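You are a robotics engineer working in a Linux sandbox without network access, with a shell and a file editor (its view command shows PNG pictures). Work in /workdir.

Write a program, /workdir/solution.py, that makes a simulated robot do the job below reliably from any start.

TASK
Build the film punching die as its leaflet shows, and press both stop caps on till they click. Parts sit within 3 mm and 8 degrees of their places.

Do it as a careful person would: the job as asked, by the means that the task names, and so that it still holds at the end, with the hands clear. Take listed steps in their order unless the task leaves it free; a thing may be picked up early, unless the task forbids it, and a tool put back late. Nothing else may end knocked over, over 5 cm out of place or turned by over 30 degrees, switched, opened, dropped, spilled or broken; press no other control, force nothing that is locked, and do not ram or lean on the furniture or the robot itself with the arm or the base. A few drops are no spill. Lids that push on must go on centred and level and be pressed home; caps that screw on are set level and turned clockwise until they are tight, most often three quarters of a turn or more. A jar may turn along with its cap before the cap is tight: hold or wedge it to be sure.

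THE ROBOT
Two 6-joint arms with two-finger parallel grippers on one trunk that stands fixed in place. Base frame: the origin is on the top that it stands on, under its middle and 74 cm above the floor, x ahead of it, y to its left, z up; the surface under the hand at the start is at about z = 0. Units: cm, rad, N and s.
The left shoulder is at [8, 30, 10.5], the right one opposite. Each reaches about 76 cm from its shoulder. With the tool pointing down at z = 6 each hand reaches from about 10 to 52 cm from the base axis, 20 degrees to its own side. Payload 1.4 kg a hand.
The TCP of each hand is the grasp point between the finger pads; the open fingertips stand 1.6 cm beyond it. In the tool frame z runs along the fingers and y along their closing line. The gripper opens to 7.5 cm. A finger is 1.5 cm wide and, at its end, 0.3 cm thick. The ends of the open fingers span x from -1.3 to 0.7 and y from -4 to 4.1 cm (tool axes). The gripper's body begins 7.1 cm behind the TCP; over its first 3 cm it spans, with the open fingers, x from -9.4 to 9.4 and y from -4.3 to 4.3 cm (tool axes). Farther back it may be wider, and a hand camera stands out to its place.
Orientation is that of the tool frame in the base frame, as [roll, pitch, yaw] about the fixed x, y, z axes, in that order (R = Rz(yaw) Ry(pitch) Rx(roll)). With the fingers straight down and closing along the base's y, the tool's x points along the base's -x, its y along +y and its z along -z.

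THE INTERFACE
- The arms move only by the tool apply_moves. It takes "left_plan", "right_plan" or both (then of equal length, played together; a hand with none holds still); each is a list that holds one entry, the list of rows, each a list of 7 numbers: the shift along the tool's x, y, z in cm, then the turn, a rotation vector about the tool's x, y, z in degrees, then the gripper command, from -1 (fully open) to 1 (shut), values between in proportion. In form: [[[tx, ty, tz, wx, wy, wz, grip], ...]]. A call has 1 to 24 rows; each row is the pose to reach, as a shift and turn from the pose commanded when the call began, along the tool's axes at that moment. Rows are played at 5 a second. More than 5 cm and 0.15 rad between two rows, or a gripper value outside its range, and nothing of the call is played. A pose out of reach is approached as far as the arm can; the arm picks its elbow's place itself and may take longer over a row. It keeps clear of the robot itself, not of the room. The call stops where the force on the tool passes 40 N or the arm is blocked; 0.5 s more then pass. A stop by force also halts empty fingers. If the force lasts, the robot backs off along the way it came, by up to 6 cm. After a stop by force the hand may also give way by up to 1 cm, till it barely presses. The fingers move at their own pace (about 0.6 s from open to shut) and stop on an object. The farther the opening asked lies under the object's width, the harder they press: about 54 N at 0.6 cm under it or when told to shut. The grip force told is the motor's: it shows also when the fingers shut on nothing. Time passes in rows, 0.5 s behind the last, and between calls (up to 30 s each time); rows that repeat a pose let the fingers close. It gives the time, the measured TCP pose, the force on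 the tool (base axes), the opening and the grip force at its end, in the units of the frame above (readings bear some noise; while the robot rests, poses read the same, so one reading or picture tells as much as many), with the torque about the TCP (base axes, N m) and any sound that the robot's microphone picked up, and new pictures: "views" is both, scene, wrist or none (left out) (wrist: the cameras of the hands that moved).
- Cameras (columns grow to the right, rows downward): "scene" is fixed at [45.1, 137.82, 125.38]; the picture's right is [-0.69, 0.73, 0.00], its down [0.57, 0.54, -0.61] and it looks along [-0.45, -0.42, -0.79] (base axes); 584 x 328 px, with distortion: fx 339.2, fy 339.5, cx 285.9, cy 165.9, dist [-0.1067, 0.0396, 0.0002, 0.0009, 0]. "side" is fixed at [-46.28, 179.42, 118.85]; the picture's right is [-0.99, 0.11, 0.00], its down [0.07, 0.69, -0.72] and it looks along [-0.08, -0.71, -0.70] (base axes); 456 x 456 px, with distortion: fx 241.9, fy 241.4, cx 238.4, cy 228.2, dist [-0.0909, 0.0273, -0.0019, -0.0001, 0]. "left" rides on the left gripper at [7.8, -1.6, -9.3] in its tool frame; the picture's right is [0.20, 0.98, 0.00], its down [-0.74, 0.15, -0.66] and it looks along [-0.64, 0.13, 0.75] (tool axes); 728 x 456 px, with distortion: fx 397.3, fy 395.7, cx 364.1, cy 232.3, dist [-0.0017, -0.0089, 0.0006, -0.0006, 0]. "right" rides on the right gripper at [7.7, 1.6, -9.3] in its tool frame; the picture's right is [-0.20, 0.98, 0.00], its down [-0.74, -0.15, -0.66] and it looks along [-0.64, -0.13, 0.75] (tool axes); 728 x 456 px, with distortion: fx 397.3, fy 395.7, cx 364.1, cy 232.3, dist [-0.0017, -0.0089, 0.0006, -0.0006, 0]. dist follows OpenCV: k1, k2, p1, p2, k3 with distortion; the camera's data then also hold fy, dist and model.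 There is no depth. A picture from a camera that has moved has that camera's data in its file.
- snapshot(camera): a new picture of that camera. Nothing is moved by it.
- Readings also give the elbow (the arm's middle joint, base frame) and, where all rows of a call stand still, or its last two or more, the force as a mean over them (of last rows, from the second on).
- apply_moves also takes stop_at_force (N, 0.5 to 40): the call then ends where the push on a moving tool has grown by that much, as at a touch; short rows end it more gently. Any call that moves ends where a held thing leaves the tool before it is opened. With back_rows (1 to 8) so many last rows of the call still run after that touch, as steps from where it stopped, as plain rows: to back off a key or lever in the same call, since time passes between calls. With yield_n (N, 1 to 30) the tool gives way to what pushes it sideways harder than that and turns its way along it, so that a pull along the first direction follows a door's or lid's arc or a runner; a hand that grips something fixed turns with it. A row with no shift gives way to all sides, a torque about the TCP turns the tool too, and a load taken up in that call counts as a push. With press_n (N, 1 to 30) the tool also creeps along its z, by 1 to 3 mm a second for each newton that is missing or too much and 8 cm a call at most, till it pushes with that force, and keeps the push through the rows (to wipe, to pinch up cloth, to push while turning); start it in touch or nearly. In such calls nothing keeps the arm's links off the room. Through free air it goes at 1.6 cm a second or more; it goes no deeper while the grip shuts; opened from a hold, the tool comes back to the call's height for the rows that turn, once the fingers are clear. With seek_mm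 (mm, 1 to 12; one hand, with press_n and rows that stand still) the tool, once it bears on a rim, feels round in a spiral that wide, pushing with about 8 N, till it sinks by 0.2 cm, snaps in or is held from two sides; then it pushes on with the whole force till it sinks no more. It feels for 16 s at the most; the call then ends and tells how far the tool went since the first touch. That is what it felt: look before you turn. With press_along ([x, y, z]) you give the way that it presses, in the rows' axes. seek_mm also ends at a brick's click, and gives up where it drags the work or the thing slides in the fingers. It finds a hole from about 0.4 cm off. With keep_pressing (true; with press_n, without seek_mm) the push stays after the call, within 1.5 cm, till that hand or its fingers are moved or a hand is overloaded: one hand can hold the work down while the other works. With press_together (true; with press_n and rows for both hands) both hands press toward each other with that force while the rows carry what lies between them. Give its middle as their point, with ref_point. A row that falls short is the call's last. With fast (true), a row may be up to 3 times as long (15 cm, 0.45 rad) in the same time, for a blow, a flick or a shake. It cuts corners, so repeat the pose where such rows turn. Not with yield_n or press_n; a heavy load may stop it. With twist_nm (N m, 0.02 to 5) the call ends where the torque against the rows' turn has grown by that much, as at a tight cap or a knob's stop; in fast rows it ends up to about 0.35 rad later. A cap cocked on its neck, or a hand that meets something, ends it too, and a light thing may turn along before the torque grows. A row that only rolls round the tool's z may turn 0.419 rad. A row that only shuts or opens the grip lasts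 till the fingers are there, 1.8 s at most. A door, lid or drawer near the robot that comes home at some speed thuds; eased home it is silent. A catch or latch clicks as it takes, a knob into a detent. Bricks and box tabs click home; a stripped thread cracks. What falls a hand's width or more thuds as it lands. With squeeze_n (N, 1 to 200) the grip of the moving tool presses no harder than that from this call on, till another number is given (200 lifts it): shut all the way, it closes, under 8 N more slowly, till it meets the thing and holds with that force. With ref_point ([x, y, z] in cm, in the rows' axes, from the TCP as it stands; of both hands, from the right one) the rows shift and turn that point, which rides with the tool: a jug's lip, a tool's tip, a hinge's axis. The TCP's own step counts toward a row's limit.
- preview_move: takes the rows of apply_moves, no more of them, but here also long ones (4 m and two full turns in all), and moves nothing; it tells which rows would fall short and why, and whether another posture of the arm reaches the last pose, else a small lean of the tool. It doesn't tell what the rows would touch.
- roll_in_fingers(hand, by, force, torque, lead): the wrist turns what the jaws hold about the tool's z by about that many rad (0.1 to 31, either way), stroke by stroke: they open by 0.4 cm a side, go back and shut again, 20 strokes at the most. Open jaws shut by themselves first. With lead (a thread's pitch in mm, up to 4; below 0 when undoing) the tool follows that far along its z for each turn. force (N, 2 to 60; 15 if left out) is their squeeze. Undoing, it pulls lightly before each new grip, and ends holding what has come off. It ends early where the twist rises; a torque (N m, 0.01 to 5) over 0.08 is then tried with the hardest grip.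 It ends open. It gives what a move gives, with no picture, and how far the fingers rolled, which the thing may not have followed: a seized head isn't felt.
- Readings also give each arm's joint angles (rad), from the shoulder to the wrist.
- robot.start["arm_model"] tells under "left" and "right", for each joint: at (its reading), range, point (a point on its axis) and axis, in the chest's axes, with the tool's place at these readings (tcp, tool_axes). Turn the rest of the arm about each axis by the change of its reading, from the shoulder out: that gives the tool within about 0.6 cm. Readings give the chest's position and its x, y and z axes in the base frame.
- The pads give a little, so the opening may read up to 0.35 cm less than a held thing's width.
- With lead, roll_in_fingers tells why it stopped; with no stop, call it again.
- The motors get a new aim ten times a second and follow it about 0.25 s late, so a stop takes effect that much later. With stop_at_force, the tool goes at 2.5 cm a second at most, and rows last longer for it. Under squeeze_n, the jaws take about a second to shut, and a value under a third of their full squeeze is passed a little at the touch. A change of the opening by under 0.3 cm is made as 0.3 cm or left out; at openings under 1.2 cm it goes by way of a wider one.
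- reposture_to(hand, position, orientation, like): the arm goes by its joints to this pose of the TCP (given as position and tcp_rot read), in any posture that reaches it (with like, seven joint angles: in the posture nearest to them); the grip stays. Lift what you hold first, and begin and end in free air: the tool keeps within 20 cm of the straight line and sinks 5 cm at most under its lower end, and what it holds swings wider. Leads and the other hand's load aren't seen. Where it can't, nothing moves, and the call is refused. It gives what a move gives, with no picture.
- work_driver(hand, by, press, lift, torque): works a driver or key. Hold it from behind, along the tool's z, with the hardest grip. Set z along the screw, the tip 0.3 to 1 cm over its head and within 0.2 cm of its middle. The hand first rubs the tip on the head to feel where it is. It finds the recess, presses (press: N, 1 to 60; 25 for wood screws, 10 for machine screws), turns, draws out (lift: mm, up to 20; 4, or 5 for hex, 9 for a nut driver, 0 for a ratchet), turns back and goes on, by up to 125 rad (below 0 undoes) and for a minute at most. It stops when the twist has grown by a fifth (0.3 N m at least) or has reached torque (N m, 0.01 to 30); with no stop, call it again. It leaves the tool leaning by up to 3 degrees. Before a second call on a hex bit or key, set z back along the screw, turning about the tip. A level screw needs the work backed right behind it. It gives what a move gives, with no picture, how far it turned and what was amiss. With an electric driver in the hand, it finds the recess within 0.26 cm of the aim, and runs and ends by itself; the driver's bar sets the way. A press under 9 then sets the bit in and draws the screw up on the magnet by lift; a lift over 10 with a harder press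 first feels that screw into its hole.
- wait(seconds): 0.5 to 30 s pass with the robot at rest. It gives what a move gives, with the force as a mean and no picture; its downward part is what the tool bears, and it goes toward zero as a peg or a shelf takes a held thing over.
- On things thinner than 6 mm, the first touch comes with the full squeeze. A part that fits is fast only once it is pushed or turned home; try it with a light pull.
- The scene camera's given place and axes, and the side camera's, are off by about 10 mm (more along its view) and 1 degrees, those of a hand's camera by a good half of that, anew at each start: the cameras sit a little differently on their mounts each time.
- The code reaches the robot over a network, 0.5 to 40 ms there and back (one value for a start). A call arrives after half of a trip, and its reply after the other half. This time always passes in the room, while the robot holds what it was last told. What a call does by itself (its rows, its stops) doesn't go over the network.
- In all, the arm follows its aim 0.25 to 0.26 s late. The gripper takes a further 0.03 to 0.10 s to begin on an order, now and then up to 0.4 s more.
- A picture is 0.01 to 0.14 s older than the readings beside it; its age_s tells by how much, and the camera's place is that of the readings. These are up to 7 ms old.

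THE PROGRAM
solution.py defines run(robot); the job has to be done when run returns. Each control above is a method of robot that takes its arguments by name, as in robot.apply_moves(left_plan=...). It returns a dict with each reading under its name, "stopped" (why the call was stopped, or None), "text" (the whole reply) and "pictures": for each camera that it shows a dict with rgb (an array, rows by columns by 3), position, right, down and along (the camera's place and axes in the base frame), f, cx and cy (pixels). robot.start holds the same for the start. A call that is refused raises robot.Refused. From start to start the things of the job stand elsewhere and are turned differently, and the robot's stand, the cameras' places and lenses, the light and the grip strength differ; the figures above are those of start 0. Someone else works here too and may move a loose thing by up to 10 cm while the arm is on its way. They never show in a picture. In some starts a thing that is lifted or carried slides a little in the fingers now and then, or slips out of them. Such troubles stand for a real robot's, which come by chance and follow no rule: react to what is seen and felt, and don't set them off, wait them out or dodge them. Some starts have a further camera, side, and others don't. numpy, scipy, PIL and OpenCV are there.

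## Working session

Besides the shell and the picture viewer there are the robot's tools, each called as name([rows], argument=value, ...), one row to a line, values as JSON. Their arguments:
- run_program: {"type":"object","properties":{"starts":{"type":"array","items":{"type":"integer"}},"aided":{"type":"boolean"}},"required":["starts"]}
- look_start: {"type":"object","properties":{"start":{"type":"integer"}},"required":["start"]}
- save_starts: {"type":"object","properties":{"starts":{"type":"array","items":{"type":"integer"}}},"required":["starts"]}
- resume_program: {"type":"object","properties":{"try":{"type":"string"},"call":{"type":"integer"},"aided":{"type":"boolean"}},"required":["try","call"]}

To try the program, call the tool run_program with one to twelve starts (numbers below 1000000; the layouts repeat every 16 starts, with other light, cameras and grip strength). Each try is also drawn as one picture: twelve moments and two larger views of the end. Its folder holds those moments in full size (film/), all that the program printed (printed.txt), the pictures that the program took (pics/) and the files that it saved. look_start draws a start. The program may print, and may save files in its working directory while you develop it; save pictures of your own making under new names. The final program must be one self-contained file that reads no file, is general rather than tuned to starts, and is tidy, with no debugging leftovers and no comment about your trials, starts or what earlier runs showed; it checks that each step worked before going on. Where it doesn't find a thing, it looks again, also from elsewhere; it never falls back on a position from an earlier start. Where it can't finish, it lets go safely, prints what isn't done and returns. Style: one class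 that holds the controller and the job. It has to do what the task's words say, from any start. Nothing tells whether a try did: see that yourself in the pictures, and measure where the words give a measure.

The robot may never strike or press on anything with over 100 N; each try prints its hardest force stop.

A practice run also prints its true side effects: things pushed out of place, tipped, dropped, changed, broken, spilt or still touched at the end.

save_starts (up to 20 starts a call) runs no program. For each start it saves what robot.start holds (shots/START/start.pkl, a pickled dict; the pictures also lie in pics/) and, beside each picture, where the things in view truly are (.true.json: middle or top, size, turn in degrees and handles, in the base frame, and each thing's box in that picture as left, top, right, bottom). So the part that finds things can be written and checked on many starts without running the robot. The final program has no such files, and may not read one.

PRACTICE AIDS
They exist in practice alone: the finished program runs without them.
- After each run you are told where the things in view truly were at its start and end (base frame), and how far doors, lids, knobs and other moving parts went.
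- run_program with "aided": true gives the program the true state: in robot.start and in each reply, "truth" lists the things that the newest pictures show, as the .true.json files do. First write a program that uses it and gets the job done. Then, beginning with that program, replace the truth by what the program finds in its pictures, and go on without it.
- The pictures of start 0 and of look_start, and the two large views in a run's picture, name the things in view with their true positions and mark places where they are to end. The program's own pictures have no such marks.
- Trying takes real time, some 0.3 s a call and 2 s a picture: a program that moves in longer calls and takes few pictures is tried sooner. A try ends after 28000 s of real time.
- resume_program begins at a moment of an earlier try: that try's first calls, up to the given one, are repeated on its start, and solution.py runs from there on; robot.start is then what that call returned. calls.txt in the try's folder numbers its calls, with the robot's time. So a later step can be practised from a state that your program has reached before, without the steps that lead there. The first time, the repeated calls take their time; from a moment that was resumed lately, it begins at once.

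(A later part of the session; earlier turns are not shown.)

```bash
cd /workdir; cat src/a_head.py src/b_shapes.py src/c_vision.py
```

```text
"""Builds the film punching die: dowels, die plate, guide plate, punches, springs, top plate, caps.

All measuring is done with the hand cameras, by fitting the edges of part models to the pictures.
The same fits calibrate the arms, whose readings are some degrees off. Units: cm, rad, N.
"""
import re
from types import SimpleNamespace as Bag

import cv2
import numpy as np
from numpy.linalg import inv
from scipy.optimize import least_squares
from scipy.spatial import ConvexHull
from scipy.spatial.transform import Rotation

HANDS = ("left", "right")
UP = np.array([0.0, 0.0, 1.0])
DEG = np.pi / 180


# ---------------------------------------------------------------- frames

def frame(turn=(0, 0, 0), place=(0, 0, 0)):
    """A 4 x 4 pose from a rotation vector or matrix and a position."""
    pose = np.eye(4)
    turn = np.asarray(turn, float)
    pose[:3, :3] = turn if turn.ndim == 2 else cv2.Rodrigues(turn)[0]
    pose[:3, 3] = place
    return pose


def flat(x, y, yaw=0.0, z=0.0):
    return frame((0, 0, yaw), (x, y, z))


def shift(x=0.0, y=0.0, z=0.0):
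    return frame(place=(x, y, z))


def carry(pose, points):
    return np.asarray(points) @ pose[:3, :3].T + pose[:3, 3]


def turn_of(matrix):
    return Rotation.from_matrix(matrix.reshape(-1, 3, 3)).as_rotvec().reshape(matrix.shape[:-1])


def twist(pose):
    """Position and rotation vector of one pose or of many."""
    return np.concatenate([pose[..., :3, 3], turn_of(pose[..., :3, :3])], -1)


def untwist(x):
    return frame(x[3:], x[:3])


def yaw_of(pose):
    return np.arctan2(pose[1, 0], pose[0, 0])


def norm(v):
    return np.linalg.norm(v, axis=-1)


def unit(v):
    return v / (norm(v)[..., None] + 1e-12)


# ---------------------------------------------------------------- shapes
# A shape has sharp edges (sample points and directions), rods (upright cylinders, whose outline
# depends on the eye) and convex solids (half-spaces) that hide things and stand in the way.

def new_shape():
    return Bag(points=np.zeros((0, 3)), ways=np.zeros((0, 3)), rods=[], solids=[], corners=np.zeros((0, 3)))


def add_line(shape, a, b, gap=0.3):
    a, b = np.array(a, float), np.array(b, float)
    count = max(3, int(norm(b - a) / gap))
    along = np.arange(1, count + 1)[:, None] / (count + 1)
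    shape.points = np.vstack([shape.points, a + along * (b - a)])
    shape.ways = np.vstack([shape.ways, np.tile(unit(b - a), (count, 1))])


def oblong(x, y, length, width):
    return np.array([(x + a * length / 2, y + b * width / 2) for a, b in ((-1, -1), (1, -1), (1, 1), (-1, 1))])


def circle(x, y, radius, count=16):
    angle = np.arange(count) * 2 * np.pi / count
    return np.c_[x + radius * np.cos(angle), y + radius * np.sin(angle)]


def add_outline(shape, outline, z, gap=0.25):
    for a, b in zip(outline, np.roll(outline, -1, 0)):
        add_line(shape, (*a, z), (*b, z), gap)


def add_ring(shape, x, y, radius, z, count=16):
    ring = circle(0, 0, 1, count)
    shape.points = np.vstack([shape.points, np.c_[ring * radius + (x, y), np.full(count, z)]])
    shape.ways = np.vstack([shape.ways, np.c_[-ring[:, 1], ring[:, 0], np.zeros(count)]])


def add_solid(shape, corners):
    shape.solids.append(np.unique(ConvexHull(corners).equations.round(6), axis=0))
    shape.corners = np.vstack([shape.corners, corners])


def add_prism(shape, outline, low, high):
    add_solid(shape, np.array([(x, y, z) for x, y in outline for z in (low, high)]))


def add_block(shape, length, width, low, high, gap, foot=True, posts=False):
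    outline = oblong(0, 0, length, width)
    add_prism(shape, outline, low, high)
    add_outline(shape, outline, high, gap)
    if foot:
        add_outline(shape, outline, low, gap * (1 if posts else 2))
    if posts:
        for x, y in outline:
            add_line(shape, (x, y, low), (x, y, high), gap)


def add_rod(shape, x, y, radius, low, high, gap=0.2):
    shape.rods.append((x, y, radius, np.linspace(low, high, max(3, int((high - low) / gap)) + 2)[1:-1]))
    add_prism(shape, circle(x, y, radius), low, high)


BASE_TOP, PILLAR_TOP, PILLAR_Y, DOWEL_Y = 2.2, 8.5, 7.8, 5.0
RACK_TOP, RACK_DOWELS = 1.6, ((-2.6, 2.4), (-2.6, -2.4))
WINDOW_AT, SQUARE_AT, PILOT_AT = (1.95, -0.7), (-1.3, -0.2), (-3.3, 0.9)
PUNCH_TALL, SHANK = 3.3, 1.5


def base_shape():
    shape = new_shape()
    add_block(shape, 8.4, 19.2, 0.6, BASE_TOP, 0.45, foot=False)
    add_prism(shape, oblong(0, 0, 9.0, 19.8), 0, 0.6)
    for side in (-1, 1):
        add_rod(shape, 0, side * PILLAR_Y, 0.6, BASE_TOP, PILLAR_TOP - 0.15, 0.45)
        add_ring(shape, 0, side * PILLAR_Y, 0.45, PILLAR_TOP)
        add_ring(shape, 0, side * DOWEL_Y, 0.42, BASE_TOP, 20)
        for x in (-3.2, 3.2):
            add_ring(shape, x, side * 8.4, 0.35, BASE_TOP + 0.03, 12)
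    return shape


def rack_shape():
    shape = new_shape()
    add_block(shape, 8.8, 13.2, 0, RACK_TOP, 0.45)
    add_outline(shape, oblong(2.4, 4.2, 2.27, 2.66), RACK_TOP)
    add_outline(shape, oblong(2.4, -0.4, 1.16, 1.16), RACK_TOP)
    add_ring(shape, 2.4, -4.4, 0.375, RACK_TOP, 12)
    for y in (-5.6, 5.6):
        add_ring(shape, -3.4, y, 0.35, RACK_TOP + 0.03, 12)
    return shape


def plate_shape(thick):
    shape = new_shape()
    add_block(shape, 12.0, 5.6, 0, thick, 0.4)
    for x in (-DOWEL_Y, DOWEL_Y):
        add_ring(shape, x, 0, 0.43, thick)
    add_outline(shape, oblong(*WINDOW_AT, 2.56, 2.18), thick)
    add_outline(shape, oblong(*SQUARE_AT, 1.06, 1.06), thick, 0.2)
    add_ring(shape, *PILOT_AT, 0.32, thick, 12)
    return shape


def top_plate_shape():
    shape = new_shape()
    add_block(shape, 18.4, 4.8, 0, 1.2, 0.45)
    for x in (-PILLAR_Y, PILLAR_Y):
        add_ring(shape, x, 0, 0.64, 1.2, 24)
    return shape


def dowel_shape():
    shape = new_shape()
    add_rod(shape, 0, 0, 0.4, 0.12, 3.88)
    for radius, z in ((0.28, 4.0), (0.4, 3.88), (0.4, 0.12)):
        add_ring(shape, 0, 0, radius, z)
    return shape


def block_punch_shape(length, width):
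    """Its sides mirror what is round them, so it is mostly the top that counts."""
    shape = new_shape()
    for inset, low, high in ((0, SHANK, PUNCH_TALL), (0.48, 0, SHANK)):
        outline = oblong(0, 0, length - inset, width - inset)
        add_prism(shape, outline, low, high)
        add_outline(shape, outline, low, 0.3 if inset else 0.6)
    add_outline(shape, oblong(0, 0, length - 0.02, width - 0.02), PUNCH_TALL, 0.1)
    return shape


def pilot_shape():
    shape = new_shape()
    add_rod(shape, 0, 0, 0.65, SHANK, PUNCH_TALL - 0.12, 0.5)
    add_rod(shape, 0, 0, 0.28, 0, SHANK, 0.5)
    add_ring(shape, 0, 0, 0.53, PUNCH_TALL, 24)
    add_ring(shape, 0, 0, 0.65, PUNCH_TALL - 0.12, 32)
    add_ring(shape, 0, 0, 0.28, 0, 12)
    return shape


def spring_shape():
    shape = new_shape()
    add_rod(shape, 0, 0, 1.05, 0.2, 3.5)
    add_ring(shape, 0, 0, 0.68, 3.6)
    add_ring(shape, 0, 0, 1.07, 3.5, 24)
    add_ring(shape, 0, 0, 1.05, 0.2, 24)
    return shape


def cap_shape():
    shape = new_shape()
    add_rod(shape, 0, 0, 1.0, 0, 1.47)
    add_prism(shape, circle(0, 0, 0.7), 1.47, 1.8)
    add_ring(shape, 0, 0, 0.7, 1.8, 12)
    add_ring(shape, 0, 0, 0.99, 1.47, 24)
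    add_ring(shape, 0, 0, 0.99, 0, 32)
    return shape


# Where the fingertips are seen to end, and where they touch.
TIP, TOUCH = 1.6, 2.0
# Cuts through a finger: height over its tip, front x, back x, thickness.
FINGER = np.array([(0.0, 0.7, -0.8, 0.174), (2.674, 0.728, -3.1, 0.638), (6.0, 0.763, -6.2, 2.012), (8.7, 0.8, -9.4, 3.1)])


def hand_shape(opening):
    """The gripper as something that hides things from its own camera, in the tool frame."""
    shape = new_shape()
    for side in (-1, 1):
        for cuts in (FINGER[:2], FINGER[1:]):
            add_solid(shape, np.array([(x, side * (opening / 2 + y), TIP - h) for h, front, back, thick in cuts
                                       for x in (front, back) for y in (-0.1, thick)]))
    add_prism(shape, oblong(-4.2, 0, 10.6, 14), -10, -6.1)
    return shape


def finger_outline(opening):
    """The edges of the fingers that stand out against the background."""
    shape = new_shape()
    for side in (-1, 1):
        pad = side * opening / 2
        outer = [(front, pad + side * thick, TIP - h) for h, front, _, thick in FINGER]
        add_line(shape, outer[0], outer[1], 0.15)
        add_line(shape, outer[1], outer[2], 0.25)
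        add_line(shape, (0.7, pad, TIP + 0.018), (0.7, pad + side * 0.2, TIP + 0.018))
        if opening > 5:
            add_line(shape, (-1.134, pad, TIP - 0.3), (-3.839, pad + side * 0.017, TIP - 4))
            add_line(shape, (0.6, pad - side * 0.1, TIP), (-0.5, pad - side * 0.1, TIP), 0.2)
    return shape


def edge_samples(shape, eye):
    points, ways = [shape.points], [shape.ways]
    for x, y, radius, heights in shape.rods:
        toward = eye[:2] - (x, y)
        spread = np.arccos(min(1.0, radius / norm(toward)))
        for angle in np.arctan2(toward[1], toward[0]) + np.array([-spread, spread]):
            points.append(np.c_[np.tile((x + radius * np.cos(angle), y + radius * np.sin(angle)), (len(heights), 1)), heights])
            ways.append(np.tile(UP, (len(heights), 1)))
    return np.vstack(points), np.vstack(ways)


def hidden(shape, pose, eye, points, margin=0.06):
    """Which of the points a shape, grown by a margin, hides from the eye."""
    back = inv(pose)
    eye, rays = carry(back, eye), (points - eye) @ pose[:3, :3]
    out = np.zeros(len(points), bool)
    for planes in shape.solids:
        slope = rays @ planes[:, :3].T
        cross = -(planes[:, :3] @ eye + planes[:, 3] - margin) / np.where(np.abs(slope) < 1e-9, 1e-9, slope)
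        enter = np.where(slope <= -1e-9, cross, 0).max(1)
        leave = np.where(slope > -1e-9, cross, 1).min(1)
        out |= np.maximum(enter, 0) < np.minimum(leave, 1)
    return out


def gap_to(shape, pose, points):
    """How far the points lie outside a shape. Heights are known best, so a gap over it counts fourfold."""
    local = carry(inv(pose), points)
    weights = [1 + 3 * (planes[:, :3] @ pose[2, :3] > 0.9) for planes in shape.solids]
    return np.min([((local @ planes[:, :3].T + planes[:, 3]) * weight).max(-1) for planes, weight in zip(shape.solids, weights)], 0)


def hand_points(opening):
    """Points on the fingers and on the underside of the gripper and its camera, in the tool frame."""
    points = [(x, y, -7.1) for x in np.linspace(-9.4, 9.4, 13) for y in np.linspace(-4.3, 4.3, 6)]
    for h in (TIP - TOUCH, 0, 0.5, 1.1, 1.8, 2.7, 3.6, 4.7, 6, 7.3):
        front, back, thick = (np.interp(h, FINGER[:, 0], FINGER[:, k]) for k in (1, 2, 3))
        points += [(x, side * (opening / 2 + y), TIP - h) for x in np.linspace(back, front, 3 + int(h)) for y in (-0.1, thick) for side in (-1, 1)]
    return np.array(points)


def kind(shape, colour, top, outline, turns):
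    """What a thing looks like from above: its colour, the height and outline of its top, and in how
    many turns it looks alike (0: round)."""
    return Bag(shape=shape, colour=colour, top=top, outline=outline, turns=turns)


KINDS = {
    "base": kind(base_shape(), "pale", BASE_TOP, oblong(0, 0, 8.4, 19.2), 2),
    "rack": kind(rack_shape(), "pale", RACK_TOP, oblong(0, 0, 8.8, 13.2), 1),
    "dowel": kind(dowel_shape(), "pale", 4.0, circle(0, 0, 0.4), 0),
    "die plate": kind(plate_shape(1.0), "dark", 1.0, oblong(0, 0, 12, 5.6), 1),
    "guide plate": kind(plate_shape(0.8), "yellow", 0.8, oblong(0, 0, 12, 5.6), 1),
    "pilot punch": kind(pilot_shape(), "pale", PUNCH_TALL, circle(0, 0, 0.65), 0),
    "square punch": kind(block_punch_shape(1.5, 1.5), "pale", PUNCH_TALL, oblong(0, 0, 1.5, 1.5), 4),
    "window punch": kind(block_punch_shape(3.0, 2.6), "pale", PUNCH_TALL, oblong(0, 0, 3.0, 2.6), 2),
    "spring": kind(spring_shape(), "yellow", 3.7, circle(0, 0, 1.05), 0),
    "top plate": kind(top_plate_shape(), "red", 1.2, oblong(0, 0, 18.4, 4.8), 2),
    "cap": kind(cap_shape(), "dark", 1.6, circle(0, 0, 1.0), 0),
}


# ---------------------------------------------------------------- fitting edges

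PEAKS = 4


def new_view(picture):
    """A picture without its lens distortion."""
    lens = np.array([(picture["f"], 0, picture["cx"]), (0, picture.get("fy", picture["f"]), picture["cy"]), (0, 0, 1)])
    maps = cv2.initUndistortRectifyMap(lens, np.array(picture.get("dist", np.zeros(5)), float), None, lens, picture["rgb"].shape[1::-1], cv2.CV_32FC1)
    axes = Rotation.from_matrix(np.array([picture["right"], picture["down"], picture["along"]]).T).as_matrix()
    return Bag(rgb=cv2.remap(picture["rgb"].astype(np.float32), *maps, cv2.INTER_CUBIC, borderMode=cv2.BORDER_REPLICATE), lens=lens,
               given=frame(axes, picture["position"]))


def project(view, camera, points):
    """Pixels of points, and whether they are in the picture."""
    local = (points - camera[:3, 3]) @ camera[:3, :3] @ view.lens.T
    pixels = local[..., :2] / np.maximum(local[..., 2:], 1e-3)
    return pixels, (local[..., 2] > 1) & (pixels > 4).all(-1) & (pixels < np.array(view.rgb.shape[1::-1]) - 5).all(-1)


def sample(image, pixels, how=cv2.INTER_LINEAR):
    return cv2.remap(image, pixels.astype(np.float32), None, how, borderMode=cv2.BORDER_REPLICATE)


def in_sight(view, camera, points, blockers, owners=()):
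    """Which points a camera sees past the blockers and past the shapes that the points belong to."""
    seen = project(view, camera, points)[1]
    for shapes, margin in ((blockers, 0.06), (owners, -0.02)):
        for shape, pose in shapes:
            seen[seen] = ~hidden(shape, pose, camera[:3, 3], points[seen], margin)
    return seen


def edge_profiles(view, camera, movers, blockers, origin, reach):
    """For each edge sample in sight: how a twist about origin shifts it across its edge, and the
    places and strengths of the picture's clearest edges along that line."""
    points, ways = [], []
    for shape, pose in movers:
        local = edge_samples(shape, carry(inv(pose), camera[:3, 3]))
        points.append(carry(pose, local[0]))
        ways.append(local[1] @ pose[:3, :3].T)
    points, ways = np.vstack(points), np.vstack(ways)
    seen = in_sight(view, camera, points, blockers, movers)
    points, ways = points[seen], ways[seen]
    steps = np.arange(-2 * reach - 4, 2 * reach + 5) * 0.5
    if not len(points):
        return np.zeros((0, 6)), np.zeros((0, PEAKS)), np.zeros((0, PEAKS))
    pixels = project(view, camera, points)[0]
    slopes = np.stack([(project(view, camera, points + 0.01 * axis)[0] - pixels) / 0.01 for axis in np.eye(3)], -1)
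    along = unit((slopes @ ways[:, :, None])[..., 0])
    across = np.c_[-along[:, 1], along[:, 0]]
    pull = (across[:, None] @ slopes)[:, 0]
    jacobian = np.c_[pull @ origin[:3, :3], np.cross(points - origin[:3, 3], pull) @ origin[:3, :3]]
    colour = sum(sample(view.rgb, (pixels + k * along)[:, None] + steps[:, None] * across[:, None], cv2.INTER_CUBIC) for k in (-1, 0, 1)) / 3
    slope = norm(colour[:, 4:] - colour[:, :-4] + colour[:, 3:-1] - colour[:, 1:-3]) / 3
    before, here, after = slope[:, :-2], slope[:, 1:-1], slope[:, 2:]
    contrast = here / (0.02 * norm(colour[:, 3:-3]) + 2.5)
    strength = np.where((here >= before) & (here > after), np.clip(np.log(contrast + 1e-3) / 2 + 0.25, 0, 1), 0)
    place = steps[3:-3] + 0.25 * np.clip((before - after) / np.minimum(before - 2 * here + after, -1e-6), -1, 1)
    best = np.argsort(-strength, 1)[:, :PEAKS]
    return jacobian, np.take_along_axis(place, best, 1), np.take_along_axis(strength, best, 1)


def fit(sights, origin, spread, seed=0):
    """Moves shapes together till their edges lie on those of the pictures.

    sights are (view, camera pose, movers, blockers), the last two lists of (shape, pose); spread is how far
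    the movers may be off (six standard deviations about origin). Gives the move, the twist x that it
    is, its information matrix, the count of edge samples and the share of them that found an edge.
    """
    random = np.random.default_rng(seed)
    prior = np.diag(1 / np.square(spread))
    x = np.zeros(6)

    def measure(reach):
        move = origin @ untwist(x) @ inv(origin)
        rows = [edge_profiles(view, camera, [(shape, move @ pose) for shape, pose in movers], blockers, move @ origin, reach)
                for view, camera, movers, blockers in sights]
        return [np.vstack(part) for part in zip(*rows)]

    def settle(starts, widths):
        """Runs all starts downhill at once on the edges found, and gives the best."""
        pairs = (jacobian[:, :, None] * jacobian[:, None]).reshape(-1, 36)
        for width in widths:
            miss = place - (starts @ jacobian.T)[..., None]
            match = strength * np.exp(-0.5 * np.square(miss / width))
            weight = match / (match.sum(-1, keepdims=True) + 0.15) / max(0.5, width) ** 2
            info = (weight.sum(-1) @ pairs).reshape(-1, 6, 6)
            slope = (weight * miss).sum(-1) @ jacobian - (x + starts) @ prior
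            starts = starts + np.linalg.solve(info + prior, slope[..., None])[..., 0]
        match = np.sqrt(strength) * np.exp(-0.5 * np.square((place - (starts @ jacobian.T)[..., None]) / 0.7))
        best = (match.max(-1).sum(-1) - 0.5 * np.square((x + starts) / spread).sum(-1)).argmax()
        return starts[best], info[best], np.minimum(1.4 * match[best].max(-1), 1).mean()

    failed = Bag(move=np.eye(4), x=np.zeros(6), info=np.zeros((6, 6)), count=0, share=0.0)
    jacobian = measure(2)[0]
    if len(jacobian) < 12:
        return failed
    scale = np.clip(np.sqrt(np.mean(np.square(jacobian * spread).sum(1))), 1, 25)
    for scale in (scale, max(1, scale / 3), 0):
        jacobian, place, strength = measure(int(2.5 * scale) + 4)
        if len(jacobian) < 12:
            return failed
        starts = np.zeros((60 if scale else 1, 6))
        if scale:
            cover = inv(prior + jacobian.T @ jacobian / (len(jacobian) * (1.5 * scale) ** 2))
            starts[1:] = random.standard_normal((len(starts) - 1, 6)) @ np.linalg.cholesky(cover).T
        step, info, share = settle(starts, np.geomspace(max(1.0, 0.45 * scale), 0.7, 7))
        x = x + step
    return Bag(move=origin @ untwist(x) @ inv(origin), x=x, info=info, count=len(place), share=share)


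# ---------------------------------------------------------------- finding things by their colour

COLOURS = ("bench", "pale", "dark", "yellow", "red", "other")


def bench_colour(views):
    logs = np.log(np.concatenate([cv2.blur(view.rgb, (3, 3))[:200:4, ::4].reshape(-1, 3) for view in views]).clip(0) + 8)
    blue = (logs[:, 2] - logs[:, 0] > 0.25) & (logs[:, 2] - logs[:, 1] > 0.05)
    return np.median(logs[blue] if blue.any() else logs, 0)


def colour_labels(view, bench, blockers):
    """For each pixel 1 + its index in COLOURS, or 0 where the blockers (in the camera's frame) hide it."""
    logs = np.log(np.maximum(cv2.GaussianBlur(view.rgb, (0, 0), 0.8), 0) + 8) - bench.astype(np.float32)
    red, green, blue = np.moveaxis(logs, -1, 0)
    warm, light = red - blue, logs.mean(-1)
    plain = (np.abs(warm) < 0.1) & (np.abs(light) < 0.6)
    light -= np.median(light[plain]) if plain.mean() > 0.05 else 0
    labels = np.select([red - green > 0.9, (warm > 1.1) & (green - blue > 0.55), (light < -1.1) | (light < -0.33) & (warm > 0.12),
                        (warm > 0.25) & (red - green > 0.08), (warm < 0.25) & (green - blue < 0.14)], [5, 4, 3, 2, 1], 6).astype(np.uint8)
    rows, columns = np.mgrid[0:labels.shape[0]:4, 0:labels.shape[1]:4] + 1.5
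    rays = 13 * np.c_[columns.ravel(), rows.ravel(), np.ones(rows.size)] @ inv(view.lens).T
    mask = np.any([hidden(shape, pose, np.zeros(3), 1.3 * rays) for shape, pose in blockers], 0).reshape(rows.shape).astype(np.uint8)
    labels[cv2.resize(cv2.dilate(mask, None), labels.shape[::-1], interpolation=cv2.INTER_NEAREST) > 0] = 0
    return labels


def new_grid(low, high, cell):
    return Bag(low=np.array(low, float), cell=cell, size=tuple(int(n) for n in np.subtract(high, low) / cell))


def from_above(view, camera, image, grid, z):
    """An image of a view laid onto a grid at height z (rows along y, columns along x)."""
    back = inv(camera)
    plane = np.array([(grid.cell, 0, grid.low[0]), (0, grid.cell, grid.low[1]), (0, 0, z), (0, 0, 1)])
    warp = view.lens @ back[:3] @ plane
    out = cv2.warpPerspective(image, warp, grid.size, flags=cv2.INTER_LINEAR | cv2.WARP_INVERSE_MAP)
    depth = warp[2, 0] * np.arange(grid.size[0]) + warp[2, 1] * np.arange(grid.size[1])[:, None] + warp[2, 2]
    out[(depth < 1) | (depth > 60)] = 0
    return out


def colour_map(sights, colour, grid, z, glare=0.0):
    """From 1, where all views that see a cell show this colour, to -1; 0 where none sees it.
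    Glare makes any colour pale, so pale may be given a part of a vote."""
    worth = np.zeros((len(COLOURS) + 1, 2), np.float32)
    worth[1:, 1], worth[COLOURS.index("pale") + 1, 0], worth[COLOURS.index(colour) + 1, 0] = 1, glare, 1
    total = sum(from_above(view, camera, worth[view.labels], grid, z) for view, camera in sights)
    return (2 * total[..., 0] - total[..., 1]) / np.maximum(total[..., 1], 1)


def find_outline(chart, grid, outline, turns, most=4, least=0.9):
    """Where an outline covers a patch of a colour map and no more: (score up to 2, x, y, yaw), best first."""
    radius = norm(outline).max()
    half = int((radius + 1) / grid.cell) + 1
    rim = cv2.getStructuringElement(cv2.MORPH_ELLIPSE, (2 * max(2, int(0.5 / grid.cell)) + 1,) * 2)
    span = np.pi / 2 if turns == 4 else np.pi
    yaws = np.linspace(0, span, int(span * min(radius / 0.2, 10)), endpoint=False) if turns else [0.0]
    best, angle = np.full(chart.shape, -2, np.float32), np.zeros(chart.shape)
    for yaw in yaws:
        inside = np.zeros((2 * half + 1,) * 2, np.uint8)
        corners = outline @ flat(0, 0, yaw)[:2, :2].T / grid.cell
        corners -= 0.4 * unit(corners)
        cv2.fillConvexPoly(inside, np.rint((corners + half) * 16).astype(np.int32), 1, shift=4)
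        ring = cv2.dilate(inside, rim) - inside
        score = cv2.filter2D(chart, -1, inside / inside.sum() - ring / ring.sum(), borderType=cv2.BORDER_CONSTANT)
        angle[score > best] = yaw
        best = np.maximum(best, score)
    found = []
    while len(found) < most and best.max() > least:
        row, column = np.unravel_index(best.argmax(), best.shape)
        found.append((best[row, column], *(grid.low + grid.cell * np.array([column, row])), angle[row, column]))
        cv2.circle(best, (int(column), int(row)), int(0.8 * radius / grid.cell) + 2, -2, -1)
    return found
```

```bash
cd /workdir; cat src/d_arm.py src/d_grasps.py
```

```text
# ---------------------------------------------------------------- arm model

JOINTS = [0, 1, 3, 4, 5, 6]
# An arm's errors: each joint's offset, its sag for each N m, and a twist of the hand on its flange.
USUAL_ERRORS = np.r_[np.zeros(6), np.array([0, 0.15, 0.15, 0.8, 0.8, 0]) * DEG, np.zeros(6)]
ERROR_SPREAD = np.r_[np.full(6, 2.5 * DEG), np.array([0.01, 0.15, 0.15, 0.5, 0.5, 0.01]) * DEG, np.full(3, 0.3), np.full(3, 0.3 * DEG)]
JOINT_PLAY = np.array([0.1, 0.1, 0.1, 0.15, 0.15, 0.15]) * DEG


def new_arm(start, hand):
    model, chest = start["arm_model"][hand], np.array(start["chest position"])
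    axes = unit(np.array(model["axis"])[JOINTS])
    low, high = np.array(model["range"])[JOINTS].T
    tool = frame(Rotation.from_matrix(np.array(model["tool_axes"]).T).as_matrix(), np.array(model["tcp"]) + chest)
    return Bag(zero=np.array(model["at"])[JOINTS], low=low, high=high, axes=axes, points=np.array(model["point"])[JOINTS] + chest,
               crosses=np.cross(np.eye(3), axes[:, None]), tool=tool, errors=USUAL_ERRORS.copy())


def forward(arm, joints):
    """Tool pose, joint axes and points on them, for one set of joint angles or for many."""
    joints = np.asarray(joints, float)
    turn = np.broadcast_to(np.eye(3), joints.shape[:-1] + (3, 3))
    place, axes, points = np.zeros(joints.shape[:-1] + (3,)), [], []
    for k in range(6):
        axes.append(turn @ arm.axes[k])
        points.append(turn @ arm.points[k] + place)
        angle = (joints[..., k] - arm.zero[k])[..., None, None]
        turn = turn @ (np.eye(3) + np.sin(angle) * arm.crosses[k] + (1 - np.cos(angle)) * arm.crosses[k] @ arm.crosses[k])
        place = points[-1] - turn @ arm.points[k]
    pose = np.zeros(joints.shape[:-1] + (4, 4))
    pose[..., :3, :3], pose[..., :3, 3], pose[..., 3, 3] = turn, place, 1
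    return pose @ arm.tool, np.stack(axes, -2), np.stack(points, -2)


def inverse(arm, goal, joints=None, low=None, high=None):
    """Joint angles for one tool pose or for many, and how far each stays off (cm)."""
    low, high = (arm.low, arm.high) if low is None else (low, high)
    if joints is None:
        heading = np.arctan2(goal[..., 1, 3] - arm.points[0, 1], goal[..., 0, 3] - arm.points[0, 0])
        roll = (heading - np.arctan2(goal[..., 1, 1], goal[..., 0, 1]) + np.pi / 2 + np.pi) % (2 * np.pi) - np.pi
        joints = np.zeros(heading.shape + (6,)) + (0, 0.5, 1.6, 1.0, 1.57, 0)
        joints[..., 0], joints[..., 5] = heading * arm.axes[0, 2], np.clip(-roll * np.sign(arm.axes[5, 2]), -2, 2)
    joints = np.zeros(goal.shape[:-2] + (6,)) + joints
    for _ in range(25):
        pose, axes, points = forward(arm, joints)
        turn = turn_of(goal[..., :3, :3] @ np.swapaxes(pose[..., :3, :3], -1, -2))
        miss = np.concatenate([goal[..., :3, 3] - pose[..., :3, 3], 20 * turn], -1)
        if norm(miss).max() < 1e-3:
            break
        slopes = np.concatenate([np.cross(axes, pose[..., None, :3, 3] - points), 20 * axes], -1)
        step = np.linalg.solve(slopes @ np.swapaxes(slopes, -1, -2) + np.eye(6), slopes @ miss[..., None])[..., 0]
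        joints = np.clip(joints + step / np.maximum(1, np.abs(step).max(-1, keepdims=True) / 0.4), low, high)
    return joints, norm(miss)


def gravity(arm, joints):
    """About the torques (N m) that the arm's own weight puts on its joints."""
    pose, axes, points = forward(arm, joints)
    middles = (points[..., 1:5, :] + points[..., 2:, :]) / 2
    centres = np.concatenate([middles, (pose @ (-3.0, 0, -10, 1))[..., None, :3]], -2)
    weights = np.triu(np.ones((6, 6)))[:, 1:] * (14.7, 9.8, 4.4, 3.9, 7.8)
    levers = weights @ centres - weights.sum(1)[:, None] * points
    return (np.cross(levers, -UP) * axes).sum(-1) / 100


def true_tool(arm, joints, errors=None, torques=None):
    """Where the tool is when the joints read so."""
    errors = arm.errors if errors is None else errors
    torques = gravity(arm, joints) if torques is None else torques
    return forward(arm, joints + errors[:6] + errors[6:12] * torques)[0] @ untwist(errors[12:])


def joints_for(arm, goal, joints=None):
    """What the joints must read for the tool to be at one pose or many, and how far it stays off."""
    bias = arm.errors[:6] + arm.errors[6:12] * gravity(arm, arm.zero if joints is None else joints)
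    goal = goal @ inv(untwist(arm.errors[12:]))
    true, miss = inverse(arm, goal, None if joints is None else joints + bias, arm.low + bias - 0.02, arm.high + bias + 0.02)
    joints = true - arm.errors[:6] - arm.errors[6:12] * gravity(arm, true - bias)
    return joints, miss + 30 * np.maximum(0, np.maximum(arm.low - joints, joints - arm.high).max(-1))


def play_about(arm, joints, origin):
    """Covariance of the twist about origin that the joints' play causes."""
    _, axes, points = forward(arm, joints)
    effect = np.c_[np.cross(axes, origin[:3, 3] - points) @ origin[:3, :3], axes @ origin[:3, :3]] * JOINT_PLAY[:, None]
    return effect.T @ effect + np.diag(np.square([0.02] * 3 + [0.03 * DEG] * 3))


def new_sighting(arm, view, camera, mark, pose, info):
    """A mark's pose as one picture shows it, with its weights."""
    cover = inv(info + np.diag(1 / np.square([3, 3, 3, 0.3, 0.3, 0.3]))) + play_about(arm, view.joints, pose)
    return Bag(hand=view.hand, joints=view.joints, torques=gravity(arm, view.joints), mark=mark, seen=inv(camera) @ pose,
               weights=inv(np.linalg.cholesky(cover)), miss=0.0)


def calibrate(arms, sightings):
    """Fits the arms' errors and the places of the marks (things that lie flat) to all sightings."""
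    marks = list({id(s.mark): s.mark for s in sightings}.values())
    index = {id(mark): k for k, mark in enumerate(marks)}
    size = len(USUAL_ERRORS)
    groups = []
    for k, hand in enumerate(HANDS):
        own = [s for s in sightings if s.hand == hand]
        if own:
            groups.append(Bag(arm=arms[hand], own=own, span=slice(k * size, (k + 1) * size), marks=[index[id(s.mark)] for s in own],
                              **{name: np.array([getattr(s, name) for s in own]) for name in ("joints", "torques", "seen", "weights")}))

    def misses(x):
        poses = np.array([flat(*place) for place in x[2 * size:].reshape(-1, 3)])
        seen = [true_tool(g.arm, g.joints, x[g.span], g.torques) @ g.arm.mount @ g.seen for g in groups]
        return np.vstack([(g.weights @ twist(inv(pose) @ poses[g.marks])[..., None])[..., 0] for g, pose in zip(groups, seen)])

    x = np.concatenate([arms[hand].errors for hand in HANDS] + [(*mark.pose[:2, 3], yaw_of(mark.pose)) for mark in marks])
    usual = np.r_[USUAL_ERRORS, USUAL_ERRORS, x[2 * size:]]
    prior = np.diag(1 / np.square(np.r_[ERROR_SPREAD, ERROR_SPREAD, np.full(3 * len(marks), 30.0)]))
    for _ in range(12):
        miss = misses(x)
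        slopes = np.stack([(misses(x + 1e-5 * way) - miss).ravel() / 1e-5 for way in np.eye(len(x))], 1)
        scale = max(4.0, 1.5 * np.median(norm(miss)))
        weight = np.repeat(1 / (1 + np.square(norm(miss) / scale)), 6)
        normal = slopes.T @ (slopes * weight[:, None]) + prior
        step = np.linalg.solve(normal, prior @ (usual - x) - slopes.T @ (weight * miss.ravel()))
        x = x + step
        if step @ normal @ step < 0.5:
            break
    for sighting, miss in zip([s for g in groups for s in g.own], norm(misses(x))):
        sighting.miss = miss
    for g in groups:
        g.arm.errors = x[g.span]
    for mark, place in zip(marks, x[2 * size:].reshape(-1, 3)):
        mark.pose = flat(*place)


# ---------------------------------------------------------------- grasps and seats

DOWN = frame((0, np.pi, 0))
OVER_PARTS = 4.7
PITCHES = (0.0, 0.17, -0.17, 0.35, -0.35, 0.55, -0.55)


def grasps_of(name, height, squeeze, push):
    """All ways to take a standing part from above, with the fingertips at a height over its foot."""
    kind = KINDS[name]
    size = np.ptp(kind.outline, axis=0)
    long = size[0] > 7
    yaws = np.arange(0, 360, 180 if long else 90 if kind.turns else 15) * DEG
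    ways = np.array([(yaw, pitch, slide) for yaw in yaws for pitch in PITCHES for slide in ((0, -2.5, 2.5) if long else (0,))])
    poses = np.array([flat(0, 0, yaw, height + 0.75 * abs(np.sin(pitch))) @ shift(slide - 0.6 * np.tan(pitch))
                      @ frame((0, -pitch, 0)) @ DOWN @ shift(z=-TOUCH) for yaw, pitch, slide in ways])
    apart = (ways[:, None, 0] - ways[:, 0]) * kind.turns / (2 * np.pi)
    alike = (np.abs(ways[:, None, 1:] - ways[:, 1:]).max(-1) < 1e-6) & (np.abs(apart - np.rint(apart)) < 1e-6)
    return Bag(poses=poses, widths=np.where(np.abs(np.sin(ways[:, 0])) > 0.9, *size), costs=np.abs(ways[:, 1]) * (3 + 3 * (ways[:, 1] < 0) * (not long)) + 0.4 * np.abs(ways[:, 2]),
               alike=alike, height=height, squeeze=squeeze, push=push)


# For each part: the height of the fingertips over its foot, the squeeze, and the push that takes it home.
GRASPS = {name: grasps_of(name, *how) for name, *how in (
    ("dowel", RACK_TOP + 0.25, 200, 20), ("die plate", 0.15, 200, 12), ("guide plate", 0.15, 200, 12),
    ("pilot punch", SHANK + 0.35, 200, 12), ("square punch", SHANK + 0.35, 200, 12), ("window punch", SHANK + 0.35, 200, 12),
    ("spring", 1.8, 20, 10), ("top plate", 0.15, 200, 10), ("cap", 0.3, 40, 20))}
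PLATE_SEAT = flat(0, 0, -np.pi / 2)
# The leaflet's steps: the part, its seat in the base's frame, and how far over the seat it meets its guide.
STEPS = (
    ("dowel", flat(0, DOWEL_Y, 0, 0.8), 1.4),
    ("dowel", flat(0, -DOWEL_Y, 0, 0.8), 1.4),
    ("die plate", PLATE_SEAT @ shift(z=BASE_TOP), 2.6),
    ("guide plate", PLATE_SEAT @ shift(z=BASE_TOP + 1.0), 1.6),
    ("pilot punch", PLATE_SEAT @ shift(*PILOT_AT, 4.0 - SHANK), SHANK),
    ("square punch", PLATE_SEAT @ shift(*SQUARE_AT, 4.0 - SHANK), SHANK),
    ("window punch", PLATE_SEAT @ shift(*WINDOW_AT, 4.0 - SHANK), SHANK),
    ("spring", flat(0, PILLAR_Y, 0, BASE_TOP), PILLAR_TOP - BASE_TOP),
    ("spring", flat(0, -PILLAR_Y, 0, BASE_TOP), PILLAR_TOP - BASE_TOP),
    ("top plate", PLATE_SEAT @ shift(z=6.0), PILLAR_TOP - 6.0),
    ("cap", flat(0, PILLAR_Y, 0, 7.3), PILLAR_TOP - 7.3),
    ("cap", flat(0, -PILLAR_Y, 0, 7.3), PILLAR_TOP - 7.3),
)
```

```bash
cd /workdir; cat src/e_control.py
```

```text
# ---------------------------------------------------------------- the controller and the job

HOME = np.array([0.0, -0.3, 1.62, 1.44, 1.57, 0.0])
TRAVEL = np.array([-0.1, 1.7, 1.44, 1.57])
# Views from above: the side that the camera looks to, and the arm's heading (inward is positive).
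SWEEP = ((1, -0.2), (1, 0.4), (1, 0.85), (-1, 1.15), (-1, 0.6), (-1, 0.0))
OUTER_SWEEP = ((-1, -0.6), (-1, -1.2), (1, -1.5), (1, -0.85))
MARKS = ("base", "rack", "die plate", "guide plate", "top plate")
LOOSE = ("top plate", "guide plate", "die plate", "window punch", "spring", "spring", "cap", "cap", "square punch", "pilot punch")
TIGHT = ("dowel", "cap")
GOOD_FIT, FAIR_FIT = 0.75, 0.55
ATTEMPTS, SEARCHES, TAPS = 8, 3, 14
REGRASP_COST = 4.0
MOST_FORCE = 39


def overhead(side, heading):
    return HOME + (heading, 0, 0, 0, -0.43 * side, 1.9 * side)


def grip_for(opening):
    return float(np.clip(1 - opening / 3.75, -1, 1))


def caught(off):
    """About how likely a guide's lead-in is to catch a part that comes down so far off its middle."""
    return np.exp(-0.5 * np.square(norm(off[..., :2]) / 0.1))


def nearest_alike(name, pose, to):
    """Of the poses in which a thing looks the same, the one turned most like another."""
    turned = yaw_of(inv(pose) @ to)
    step = 2 * np.pi / KINDS[name].turns if KINDS[name].turns else 1e-9
    return pose @ flat(0, 0, np.rint(turned / step) * step)


class Setback(Exception):
    """Something went amiss that a new attempt may mend."""


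class DieBuilder:
    def __init__(self, robot):
        self.robot = robot
        self.arms = {hand: new_arm(robot.start, hand) for hand in HANDS}
        self.things, self.sightings, self.clicked, self.base = [], [], False, None
        self.random, self.whim = np.random.default_rng(0), 0.0
        self.read(robot.start)
        for hand, arm in self.arms.items():
            arm.hand, arm.aim, arm.grip, arm.held, arm.bench, arm.stations = hand, arm.joints, -1.0, None, None, []
            arm.is_down = False
            arm.view = new_view(robot.start["pictures"][hand])
            arm.mount = inv(forward(arm, arm.joints)[0]) @ arm.view.given

    # ------------------------------------------------------------ moving

    def read(self, reply):
        self.reply = reply
        for sound in re.findall(r"snap|click|pop", " ".join(re.findall(r"heard.*", reply.get("text", "")))):
            self.clicked = sound != "pop"
        for hand, arm in self.arms.items():
            if hand + "_position" in reply:
                pose = frame(Rotation.from_euler("xyz", reply[hand + "_tcp_rot"]).as_matrix(), reply[hand + "_position"])
                arm.joints = inverse(arm, pose, np.array(reply[hand + "_joint angles"])[JOINTS], arm.low - 0.1, arm.high + 0.1)[0]
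                arm.opening, arm.force = reply[hand + "_gripper_width"], np.array(reply[hand + "_ft_force"])

    @staticmethod
    def rows(arm, start, path):
        steps = twist(inv(forward(arm, start)[0]) @ forward(arm, np.array(path))[0])
        return [[[*map(float, step[:3]), *map(float, step[3:] / DEG), arm.grip] for step in steps]]

    def play(self, arm, path, **options):
        """Plays a list of joint angles, one a row. True if the arm was not stopped on the way."""
        for first in range(0, len(path), 24):
            part = path[first:first + 24]
            self.read(self.robot.apply_moves(**{arm.hand + "_plan": self.rows(arm, arm.aim, part)}, views="none", **options))
            stopped = self.reply["stopped"] or "out of reach" in self.reply["text"]
            arm.aim = arm.joints if stopped else part[-1]
            if arm.held and arm.opening < arm.width - 0.4:
                thing, arm.held = arm.held, None
                thing.state, thing.pose = "lost", self.tool(arm) @ arm.hold
                raise Setback(f"the {thing.name} slipped out of the fingers")
            if stopped:
                return False
        return True

    @staticmethod
    def swing(arm, start, end, pace=1.0):
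        """Rows that turn the joints evenly from start to end, easing in and out."""
        poses = forward(arm, np.linspace(start, end, 21))[0]
        steps = twist(inv(poses[:-1]) @ poses[1:])
        count = int(20 * 1.3 * max(norm(steps[:, :3]).max() / 4.8, norm(steps[:, 3:]).max() / 0.145) / pace) + 1
        speed = np.minimum(1, np.minimum(np.arange(count) + 1, count - np.arange(count)) / (1 + min(3, count // 4)))
        return [start + (end - start) * part for part in np.cumsum(speed) / speed.sum()]

    @staticmethod
    def line(arm, start, end, step=1.5):
        """Rows that take the tool straight from start to end."""
        first, last = forward(arm, np.array([start, end]))[0]
        whole = twist(inv(first) @ last)
        parts = np.linspace(0, 1, int(max(norm(whole[:3]) / step, norm(whole[3:]) / 0.08)) + 2)[1:]
        poses = np.array([first @ untwist(whole * part) for part in parts])
        return list(inverse(arm, poses, start + np.outer(parts, end - start), arm.low - 0.1, arm.high + 0.1)[0])

    def open_to(self, arm, opening, **options):
        arm.grip = grip_for(opening)
        self.play(arm, [arm.aim] * 4, **options)

    def tool(self, arm):
        return true_tool(arm, arm.joints)

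    def move(self, arm, tool, step=1.0, **options):
        """Moves straight to a tool pose, allowing for how far the arm now rests from its aim."""
        aim = np.clip(arm.aim + joints_for(arm, tool, arm.joints)[0] - arm.joints, arm.low + 0.005, arm.high - 0.005)
        return self.play(arm, self.line(arm, arm.aim, aim, step) + [aim], **options)

    def settle(self, arm, tool, within=0.08, tries=3):
        """Moves warily to a tool pose and corrects till the readings agree with it."""
        for _ in range(tries):
            self.move(arm, tool, 0.5, stop_at_force=15)
            off = twist(inv(self.tool(arm)) @ tool)
            if norm(off[:3]) < within and norm(off[3:]) < within / 8:
                return
        if norm(off[:3]) > 0.9:
            raise Setback("the hand does not get to its place")

    def press(self, arm, tool, force):
        """Pushes down to a tool pose with a force. The joints' friction may pass for a touch, so it pushes again
        till the hand gets no further, and somewhat harder while the hand stays short of the pose. True if it met something."""
        most = min(force + 10, MOST_FORCE)
        for _ in range(6):
            before, deep = self.tool(arm)[2, 3], shift(z=-1 - force / 4) @ tool
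            if self.move(arm, deep, max(0.2, (before - deep[2, 3]) / 21), stop_at_force=force):
                break
            if before - self.tool(arm)[2, 3] < 0.12:
                if self.tool(arm)[2, 3] < tool[2, 3] + 0.35 or force >= most:
                    break
                force = min(force + 5, most)
        met = "force" in (self.reply["stopped"] or "")
        self.relax(arm)
        return met

    def relax(self, arm):
        """Takes off the pressure that is left where the aim lies far beyond the hand."""
        if norm(np.subtract(*forward(arm, np.array([arm.aim, arm.joints]))[0][:, :3, 3])) > 1.5:
            self.play(arm, self.line(arm, arm.aim, arm.joints))

    def lift(self, arm, rise):
        """Rises straight up."""
        tool = shift(z=rise) @ self.tool(arm)
        aim = np.clip(joints_for(arm, shift(z=0.4) @ tool, arm.joints)[0], arm.low + 0.005, arm.high - 0.005)
        path = self.line(arm, arm.aim, arm.joints) + self.line(arm, arm.joints, aim, 0.6) + [aim]
        if self.play(arm, path) and self.tool(arm)[2, 3] < tool[2, 3] - 0.2:
            self.move(arm, tool, 0.6)

    def make_way(self, arm):
        for other in self.arms.values():
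            if other is not arm and abs(other.aim[0]) > 0.05:
                self.play(other, self.swing(other, other.aim, HOME))

    def come_down(self, arm, tool, rise):
        """From the travel posture to a rise over a tool pose."""
        self.make_way(arm)
        travel, overhead, near, _ = self.way_down(arm, tool, rise)
        arm.is_down = True
        if not self.play(arm, self.swing(arm, arm.aim, travel) + self.swing(arm, travel, overhead, 0.7) + self.swing(arm, overhead, near, 0.4) + [near]):
            raise Setback("the arm was stopped on its way")
        self.move(arm, shift(z=rise) @ tool)

    def go_up(self, arm, rise=0.0):
        """Straight up by a rise, and on to the travel posture."""
        if arm.is_down:
            travel, overhead, _, _ = self.way_down(arm, self.tool(arm), rise)
            if rise and self.tool(arm)[2, 3] < 14:
                self.lift(arm, rise)
            arm.is_down = not self.play(arm, self.swing(arm, arm.aim, overhead, 0.4) + self.swing(arm, overhead, travel, 0.7))

    # ------------------------------------------------------------ looking

    def look(self, arm):
        """A picture of the resting hand's camera, with the place that the calibration gives it."""
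        view = new_view(self.robot.snapshot(camera=arm.hand)["pictures"][arm.hand])
        view.hand, view.joints, view.opening, view.labels = arm.hand, arm.joints, arm.opening, None
        view.riders = [(hand_shape(arm.opening + 0.6 * bool(arm.held)), np.eye(4))] + ([(arm.held.kind.shape, arm.hold)] if arm.held else [])
        self.settle_view(view)
        return view

    def settle_view(self, view):
        view.tool = true_tool(self.arms[view.hand], view.joints)
        view.camera = view.tool @ self.arms[view.hand].mount

    def labelled(self, view):
        if view.labels is None:
            arm = self.arms[view.hand]
            view.labels = colour_labels(view, arm.bench, [(shape, inv(arm.mount) @ pose) for shape, pose in view.riders])
        return view, view.camera

    def sight(self, view, movers, without=()):
        """What fit takes: these shapes in a view, with the hand and the other things in front of them."""
        riders = view.riders[:1] if any(t.state == "held" for t in without) else view.riders
        blockers = [(shape, view.tool @ pose) for shape, pose in riders]
        blockers += [(t.kind.shape, t.pose) for t in self.things if t.state not in ("held", "lost") and all(t is not other for other in without)
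                     and min(norm(t.pose[:2, 3] - pose[:2, 3]) for _, pose in movers) < 22]
        return view, view.camera, movers, blockers

    def fit_thing(self, view, name, pose, spread, without=()):
        found = fit([self.sight(view, [(KINDS[name].shape, pose)], without)], pose, np.array(spread))
        found.pose = found.move @ pose
        return found

    def named(self, name, state=None):
        return [t for t in self.things if t.name == name and state in (None, t.state)]

    def add_thing(self, name, pose, state="loose"):
        self.things.append(Bag(name=name, kind=KINDS[name], pose=pose, state=state, mark=Bag(pose=pose), on=None, set_down=False))
        return self.things[-1]

    def note_sighting(self, view, thing, found):
        self.sightings.append(new_sighting(self.arms[view.hand], view, view.camera, thing.mark, found.pose, found.info))

    def recalibrate(self):
        """Fits the arms and marks anew; what sits on the base or the rack goes along with it."""
        calibrate(self.arms, self.sightings)
        for thing in self.things:
            if thing.name in MARKS and thing.state in ("fixed", "loose") and thing.mark:
                for rider in self.things:
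                    if rider.on is thing:
                        rider.pose = thing.mark.pose @ inv(thing.pose) @ rider.pose
                thing.pose = thing.mark.pose

    # ------------------------------------------------------------ the survey

    def sweep(self, arm, stations, wink=True):
        """Pictures from above; to wink is to open and shut the fingers in turn."""
        views = []
        for k, station in enumerate(stations):
            self.make_way(arm)
            arm.grip, goal = -1.0 if wink and k % 2 == 0 else 1.0, overhead(*station)
            if self.play(arm, self.swing(arm, arm.aim, goal) + [goal] * 2):
                views.append(self.look(arm))
                arm.stations += [station] * wink
        return views

    def find_mount(self, arm, views):
        """Finds where the camera sits on the hand from the outline of the fingers, open and shut."""
        mount = inv(forward(arm, views[0].joints)[0]) @ views[0].given
        sights = []
        for group in ([v for v in views if v.opening > 5], [v for v in views if v.opening < 5]):
            mean = Bag(lens=group[0].lens, rgb=np.mean([v.rgb for v in group], 0))
            sights.append((mean, mount, [(finger_outline(np.mean([v.opening for v in group])), np.eye(4))], []))
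        best = max((fit(sights, mount, np.array([0.7] * 3 + [0.6 * DEG] * 3), seed) for seed in range(3)), key=lambda found: found.share)
        arm.mount, arm.bench = inv(best.move) @ mount, bench_colour(views)

    def spot_marks(self, views, names=MARKS):
        """Seeks large things in each view by itself. A plate that was dropped may lie aslant on something."""
        spotted = []
        for view in views:
            self.settle_view(view)
            grid = new_grid((0, view.camera[1, 3] - 36), (60, view.camera[1, 3] + 36), 0.4)
            for name in names:
                kind = KINDS[name]
                chart = colour_map([self.labelled(view)], kind.colour, grid, kind.top, 0.55)
                fits = [self.fit_thing(view, name, flat(x, y, yaw + flip), (0.5, 0.5, 1.2, 0.06, 0.06, 0.04), self.things)
                        for _, x, y, yaw in find_outline(chart, grid, kind.outline, kind.turns, 2, 1.05) for flip in (0, np.pi)[:3 - kind.turns]]
                found = max(fits, key=lambda f: f.share * (f.count > 90), default=None)
                if found and found.share > GOOD_FIT + 0.03 and found.count > 90:
                    spotted.append(Bag(view=view, name=name, share=found.share, pose=found.pose))
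        for spot in sorted(spotted, key=lambda spot: -spot.share):
            present = [t for t in self.things if t.state != "lost"]
            thing = next((t for t in present if t.name == spot.name), None)
            pose = nearest_alike(spot.name, spot.pose, thing.pose if thing else np.eye(4))
            if any(t is not thing and t.state == "loose" and norm(t.pose[:2, 3] - pose[:2, 3]) < 2.5 for t in present):
                continue
            thing = thing or self.add_thing(spot.name, flat(*pose[:2, 3], yaw_of(pose)), "fixed" if spot.name in MARKS[:2] else "loose")
            if self.base and (pose[2, 3] > 0.8 or pose[2, 2] < np.cos(5 * DEG)):
                thing.pose, thing.mark = pose, None
            elif thing.mark:
                self.note_sighting(spot.view, thing, self.fit_thing(spot.view, spot.name, pose, (0.05, 0.05, 0.1, 0.005, 0.005, 0.005), self.things))

    def measure_marks(self, view, slack=1.0):
        """Notes where a view shows the large things whose places are known."""
        for thing in self.things:
            if thing.name in MARKS and thing.state in ("fixed", "loose") and thing.mark and norm(thing.pose[:2, 3] - view.camera[:2, 3]) < 45:
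                found = self.fit_thing(view, thing.name, thing.pose, slack * np.array([0.3, 0.3, 0.3, 0.012, 0.012, 0.012]), [thing])
                if found.share > GOOD_FIT and found.count > 70:
                    self.note_sighting(view, thing, found)

    def bench_beyond(self, arm, station, views):
        """Whether the views show bench under and beyond the place of the hand at a station."""
        place = forward(arm, overhead(*station))[0][:2, 3]
        place = place + 7 * unit(place - arm.points[0, :2])
        return colour_map([self.labelled(v) for v in views], "bench", new_grid(place - 6, place + 6, 0.5), 0).mean() > 0

    def survey(self, veer):
        """Looks over the bench with both hands and calibrates them on what they see."""
        views = {}
        for arm in self.arms.values():
            self.play(arm, self.swing(arm, arm.aim, HOME))
        for hand, arm in self.arms.items():
            views[hand] = self.sweep(arm, [(side, min(heading + veer, 1.15)) for side, heading in SWEEP])
            if arm.bench is None:
                self.find_mount(arm, views[hand])
            self.spot_marks(views[hand])
        for hand, arm in self.arms.items():
            if any(np.sign(arm.points[0, 1]) * base.pose[1, 3] > 15 for base in self.named("base")):
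                for station in OUTER_SWEEP:
                    if not self.bench_beyond(arm, station, views[hand]):
                        break
                    views[hand] += self.sweep(arm, [station])
                self.spot_marks(views[hand][len(SWEEP):])
        views = sum(views.values(), [])
        if self.sightings:
            self.recalibrate()
            self.sightings = []
            for view in views:
                self.settle_view(view)
                self.measure_marks(view, 1.5)
            self.recalibrate()
        for view in views:
            self.settle_view(view)
        return views

    # ------------------------------------------------------------ finding the parts

    def candidates(self, name, views):
        """Places where the views show such a part standing free on the bench: (merit, pose)."""
        kind, sights, spotted, out = KINDS[name], [self.labelled(view) for view in views], [], []
        for view, camera in sights:
            grid = new_grid((0, camera[1, 3] - 33), (62, camera[1, 3] + 33), 0.15)
            chart = colour_map([(view, camera)], kind.colour, grid, kind.top)
            spotted += [Bag(view=view, score=score, pose=flat(*place)) for score, *place in find_outline(chart, grid, kind.outline, kind.turns, 6)]
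        while spotted:
            best = max(spotted, key=lambda spot: spot.score)
            near = [norm(spot.pose[:2, 3] - best.pose[:2, 3]) < 1.5 for spot in spotted]
            group, spotted = ([spot for spot, close in zip(spotted, near) if close == side] for side in (True, False))
            top = carry(best.pose, [(0, 0, kind.top)])
            watchers = sum(in_sight(view, camera, top, self.sight(view, [(kind.shape, best.pose)])[3])[0]
                           and abs(top[0, 1] - camera[1, 3]) < 31 for view, camera in sights)
            support = sum(spot.score for spot in group) / max(watchers, len(group))
            grid = new_grid(top[0, :2] - 14, top[0, :2] + 14, 0.4)
            around = carry(best.pose, np.c_[kind.outline + 1.5 * unit(kind.outline), np.zeros(len(kind.outline))])[None, :, :2]
            if support < 0.6 or sample(colour_map(sights, "bench", grid, 0.5), (around - grid.low) / grid.cell).mean() < -0.3:
                continue
            fits = [self.fit_thing(spot.view, name, spot.pose, (0.2, 0.2, 0.3, 0.004, 0.004, 0.08 if kind.turns else 1e-3)) for spot in group]
            weights = [1e-6 + found.count * found.share ** 4 for found in fits]
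            place = np.average([found.pose[:2, 3] for found in fits], 0, weights)
            share = np.average([found.share for found in fits], weights=[1 + found.count for found in fits])
            out.append((support / 2 + share, flat(*place, yaw_of(fits[np.argmax(weights)].pose))))
        return out
```

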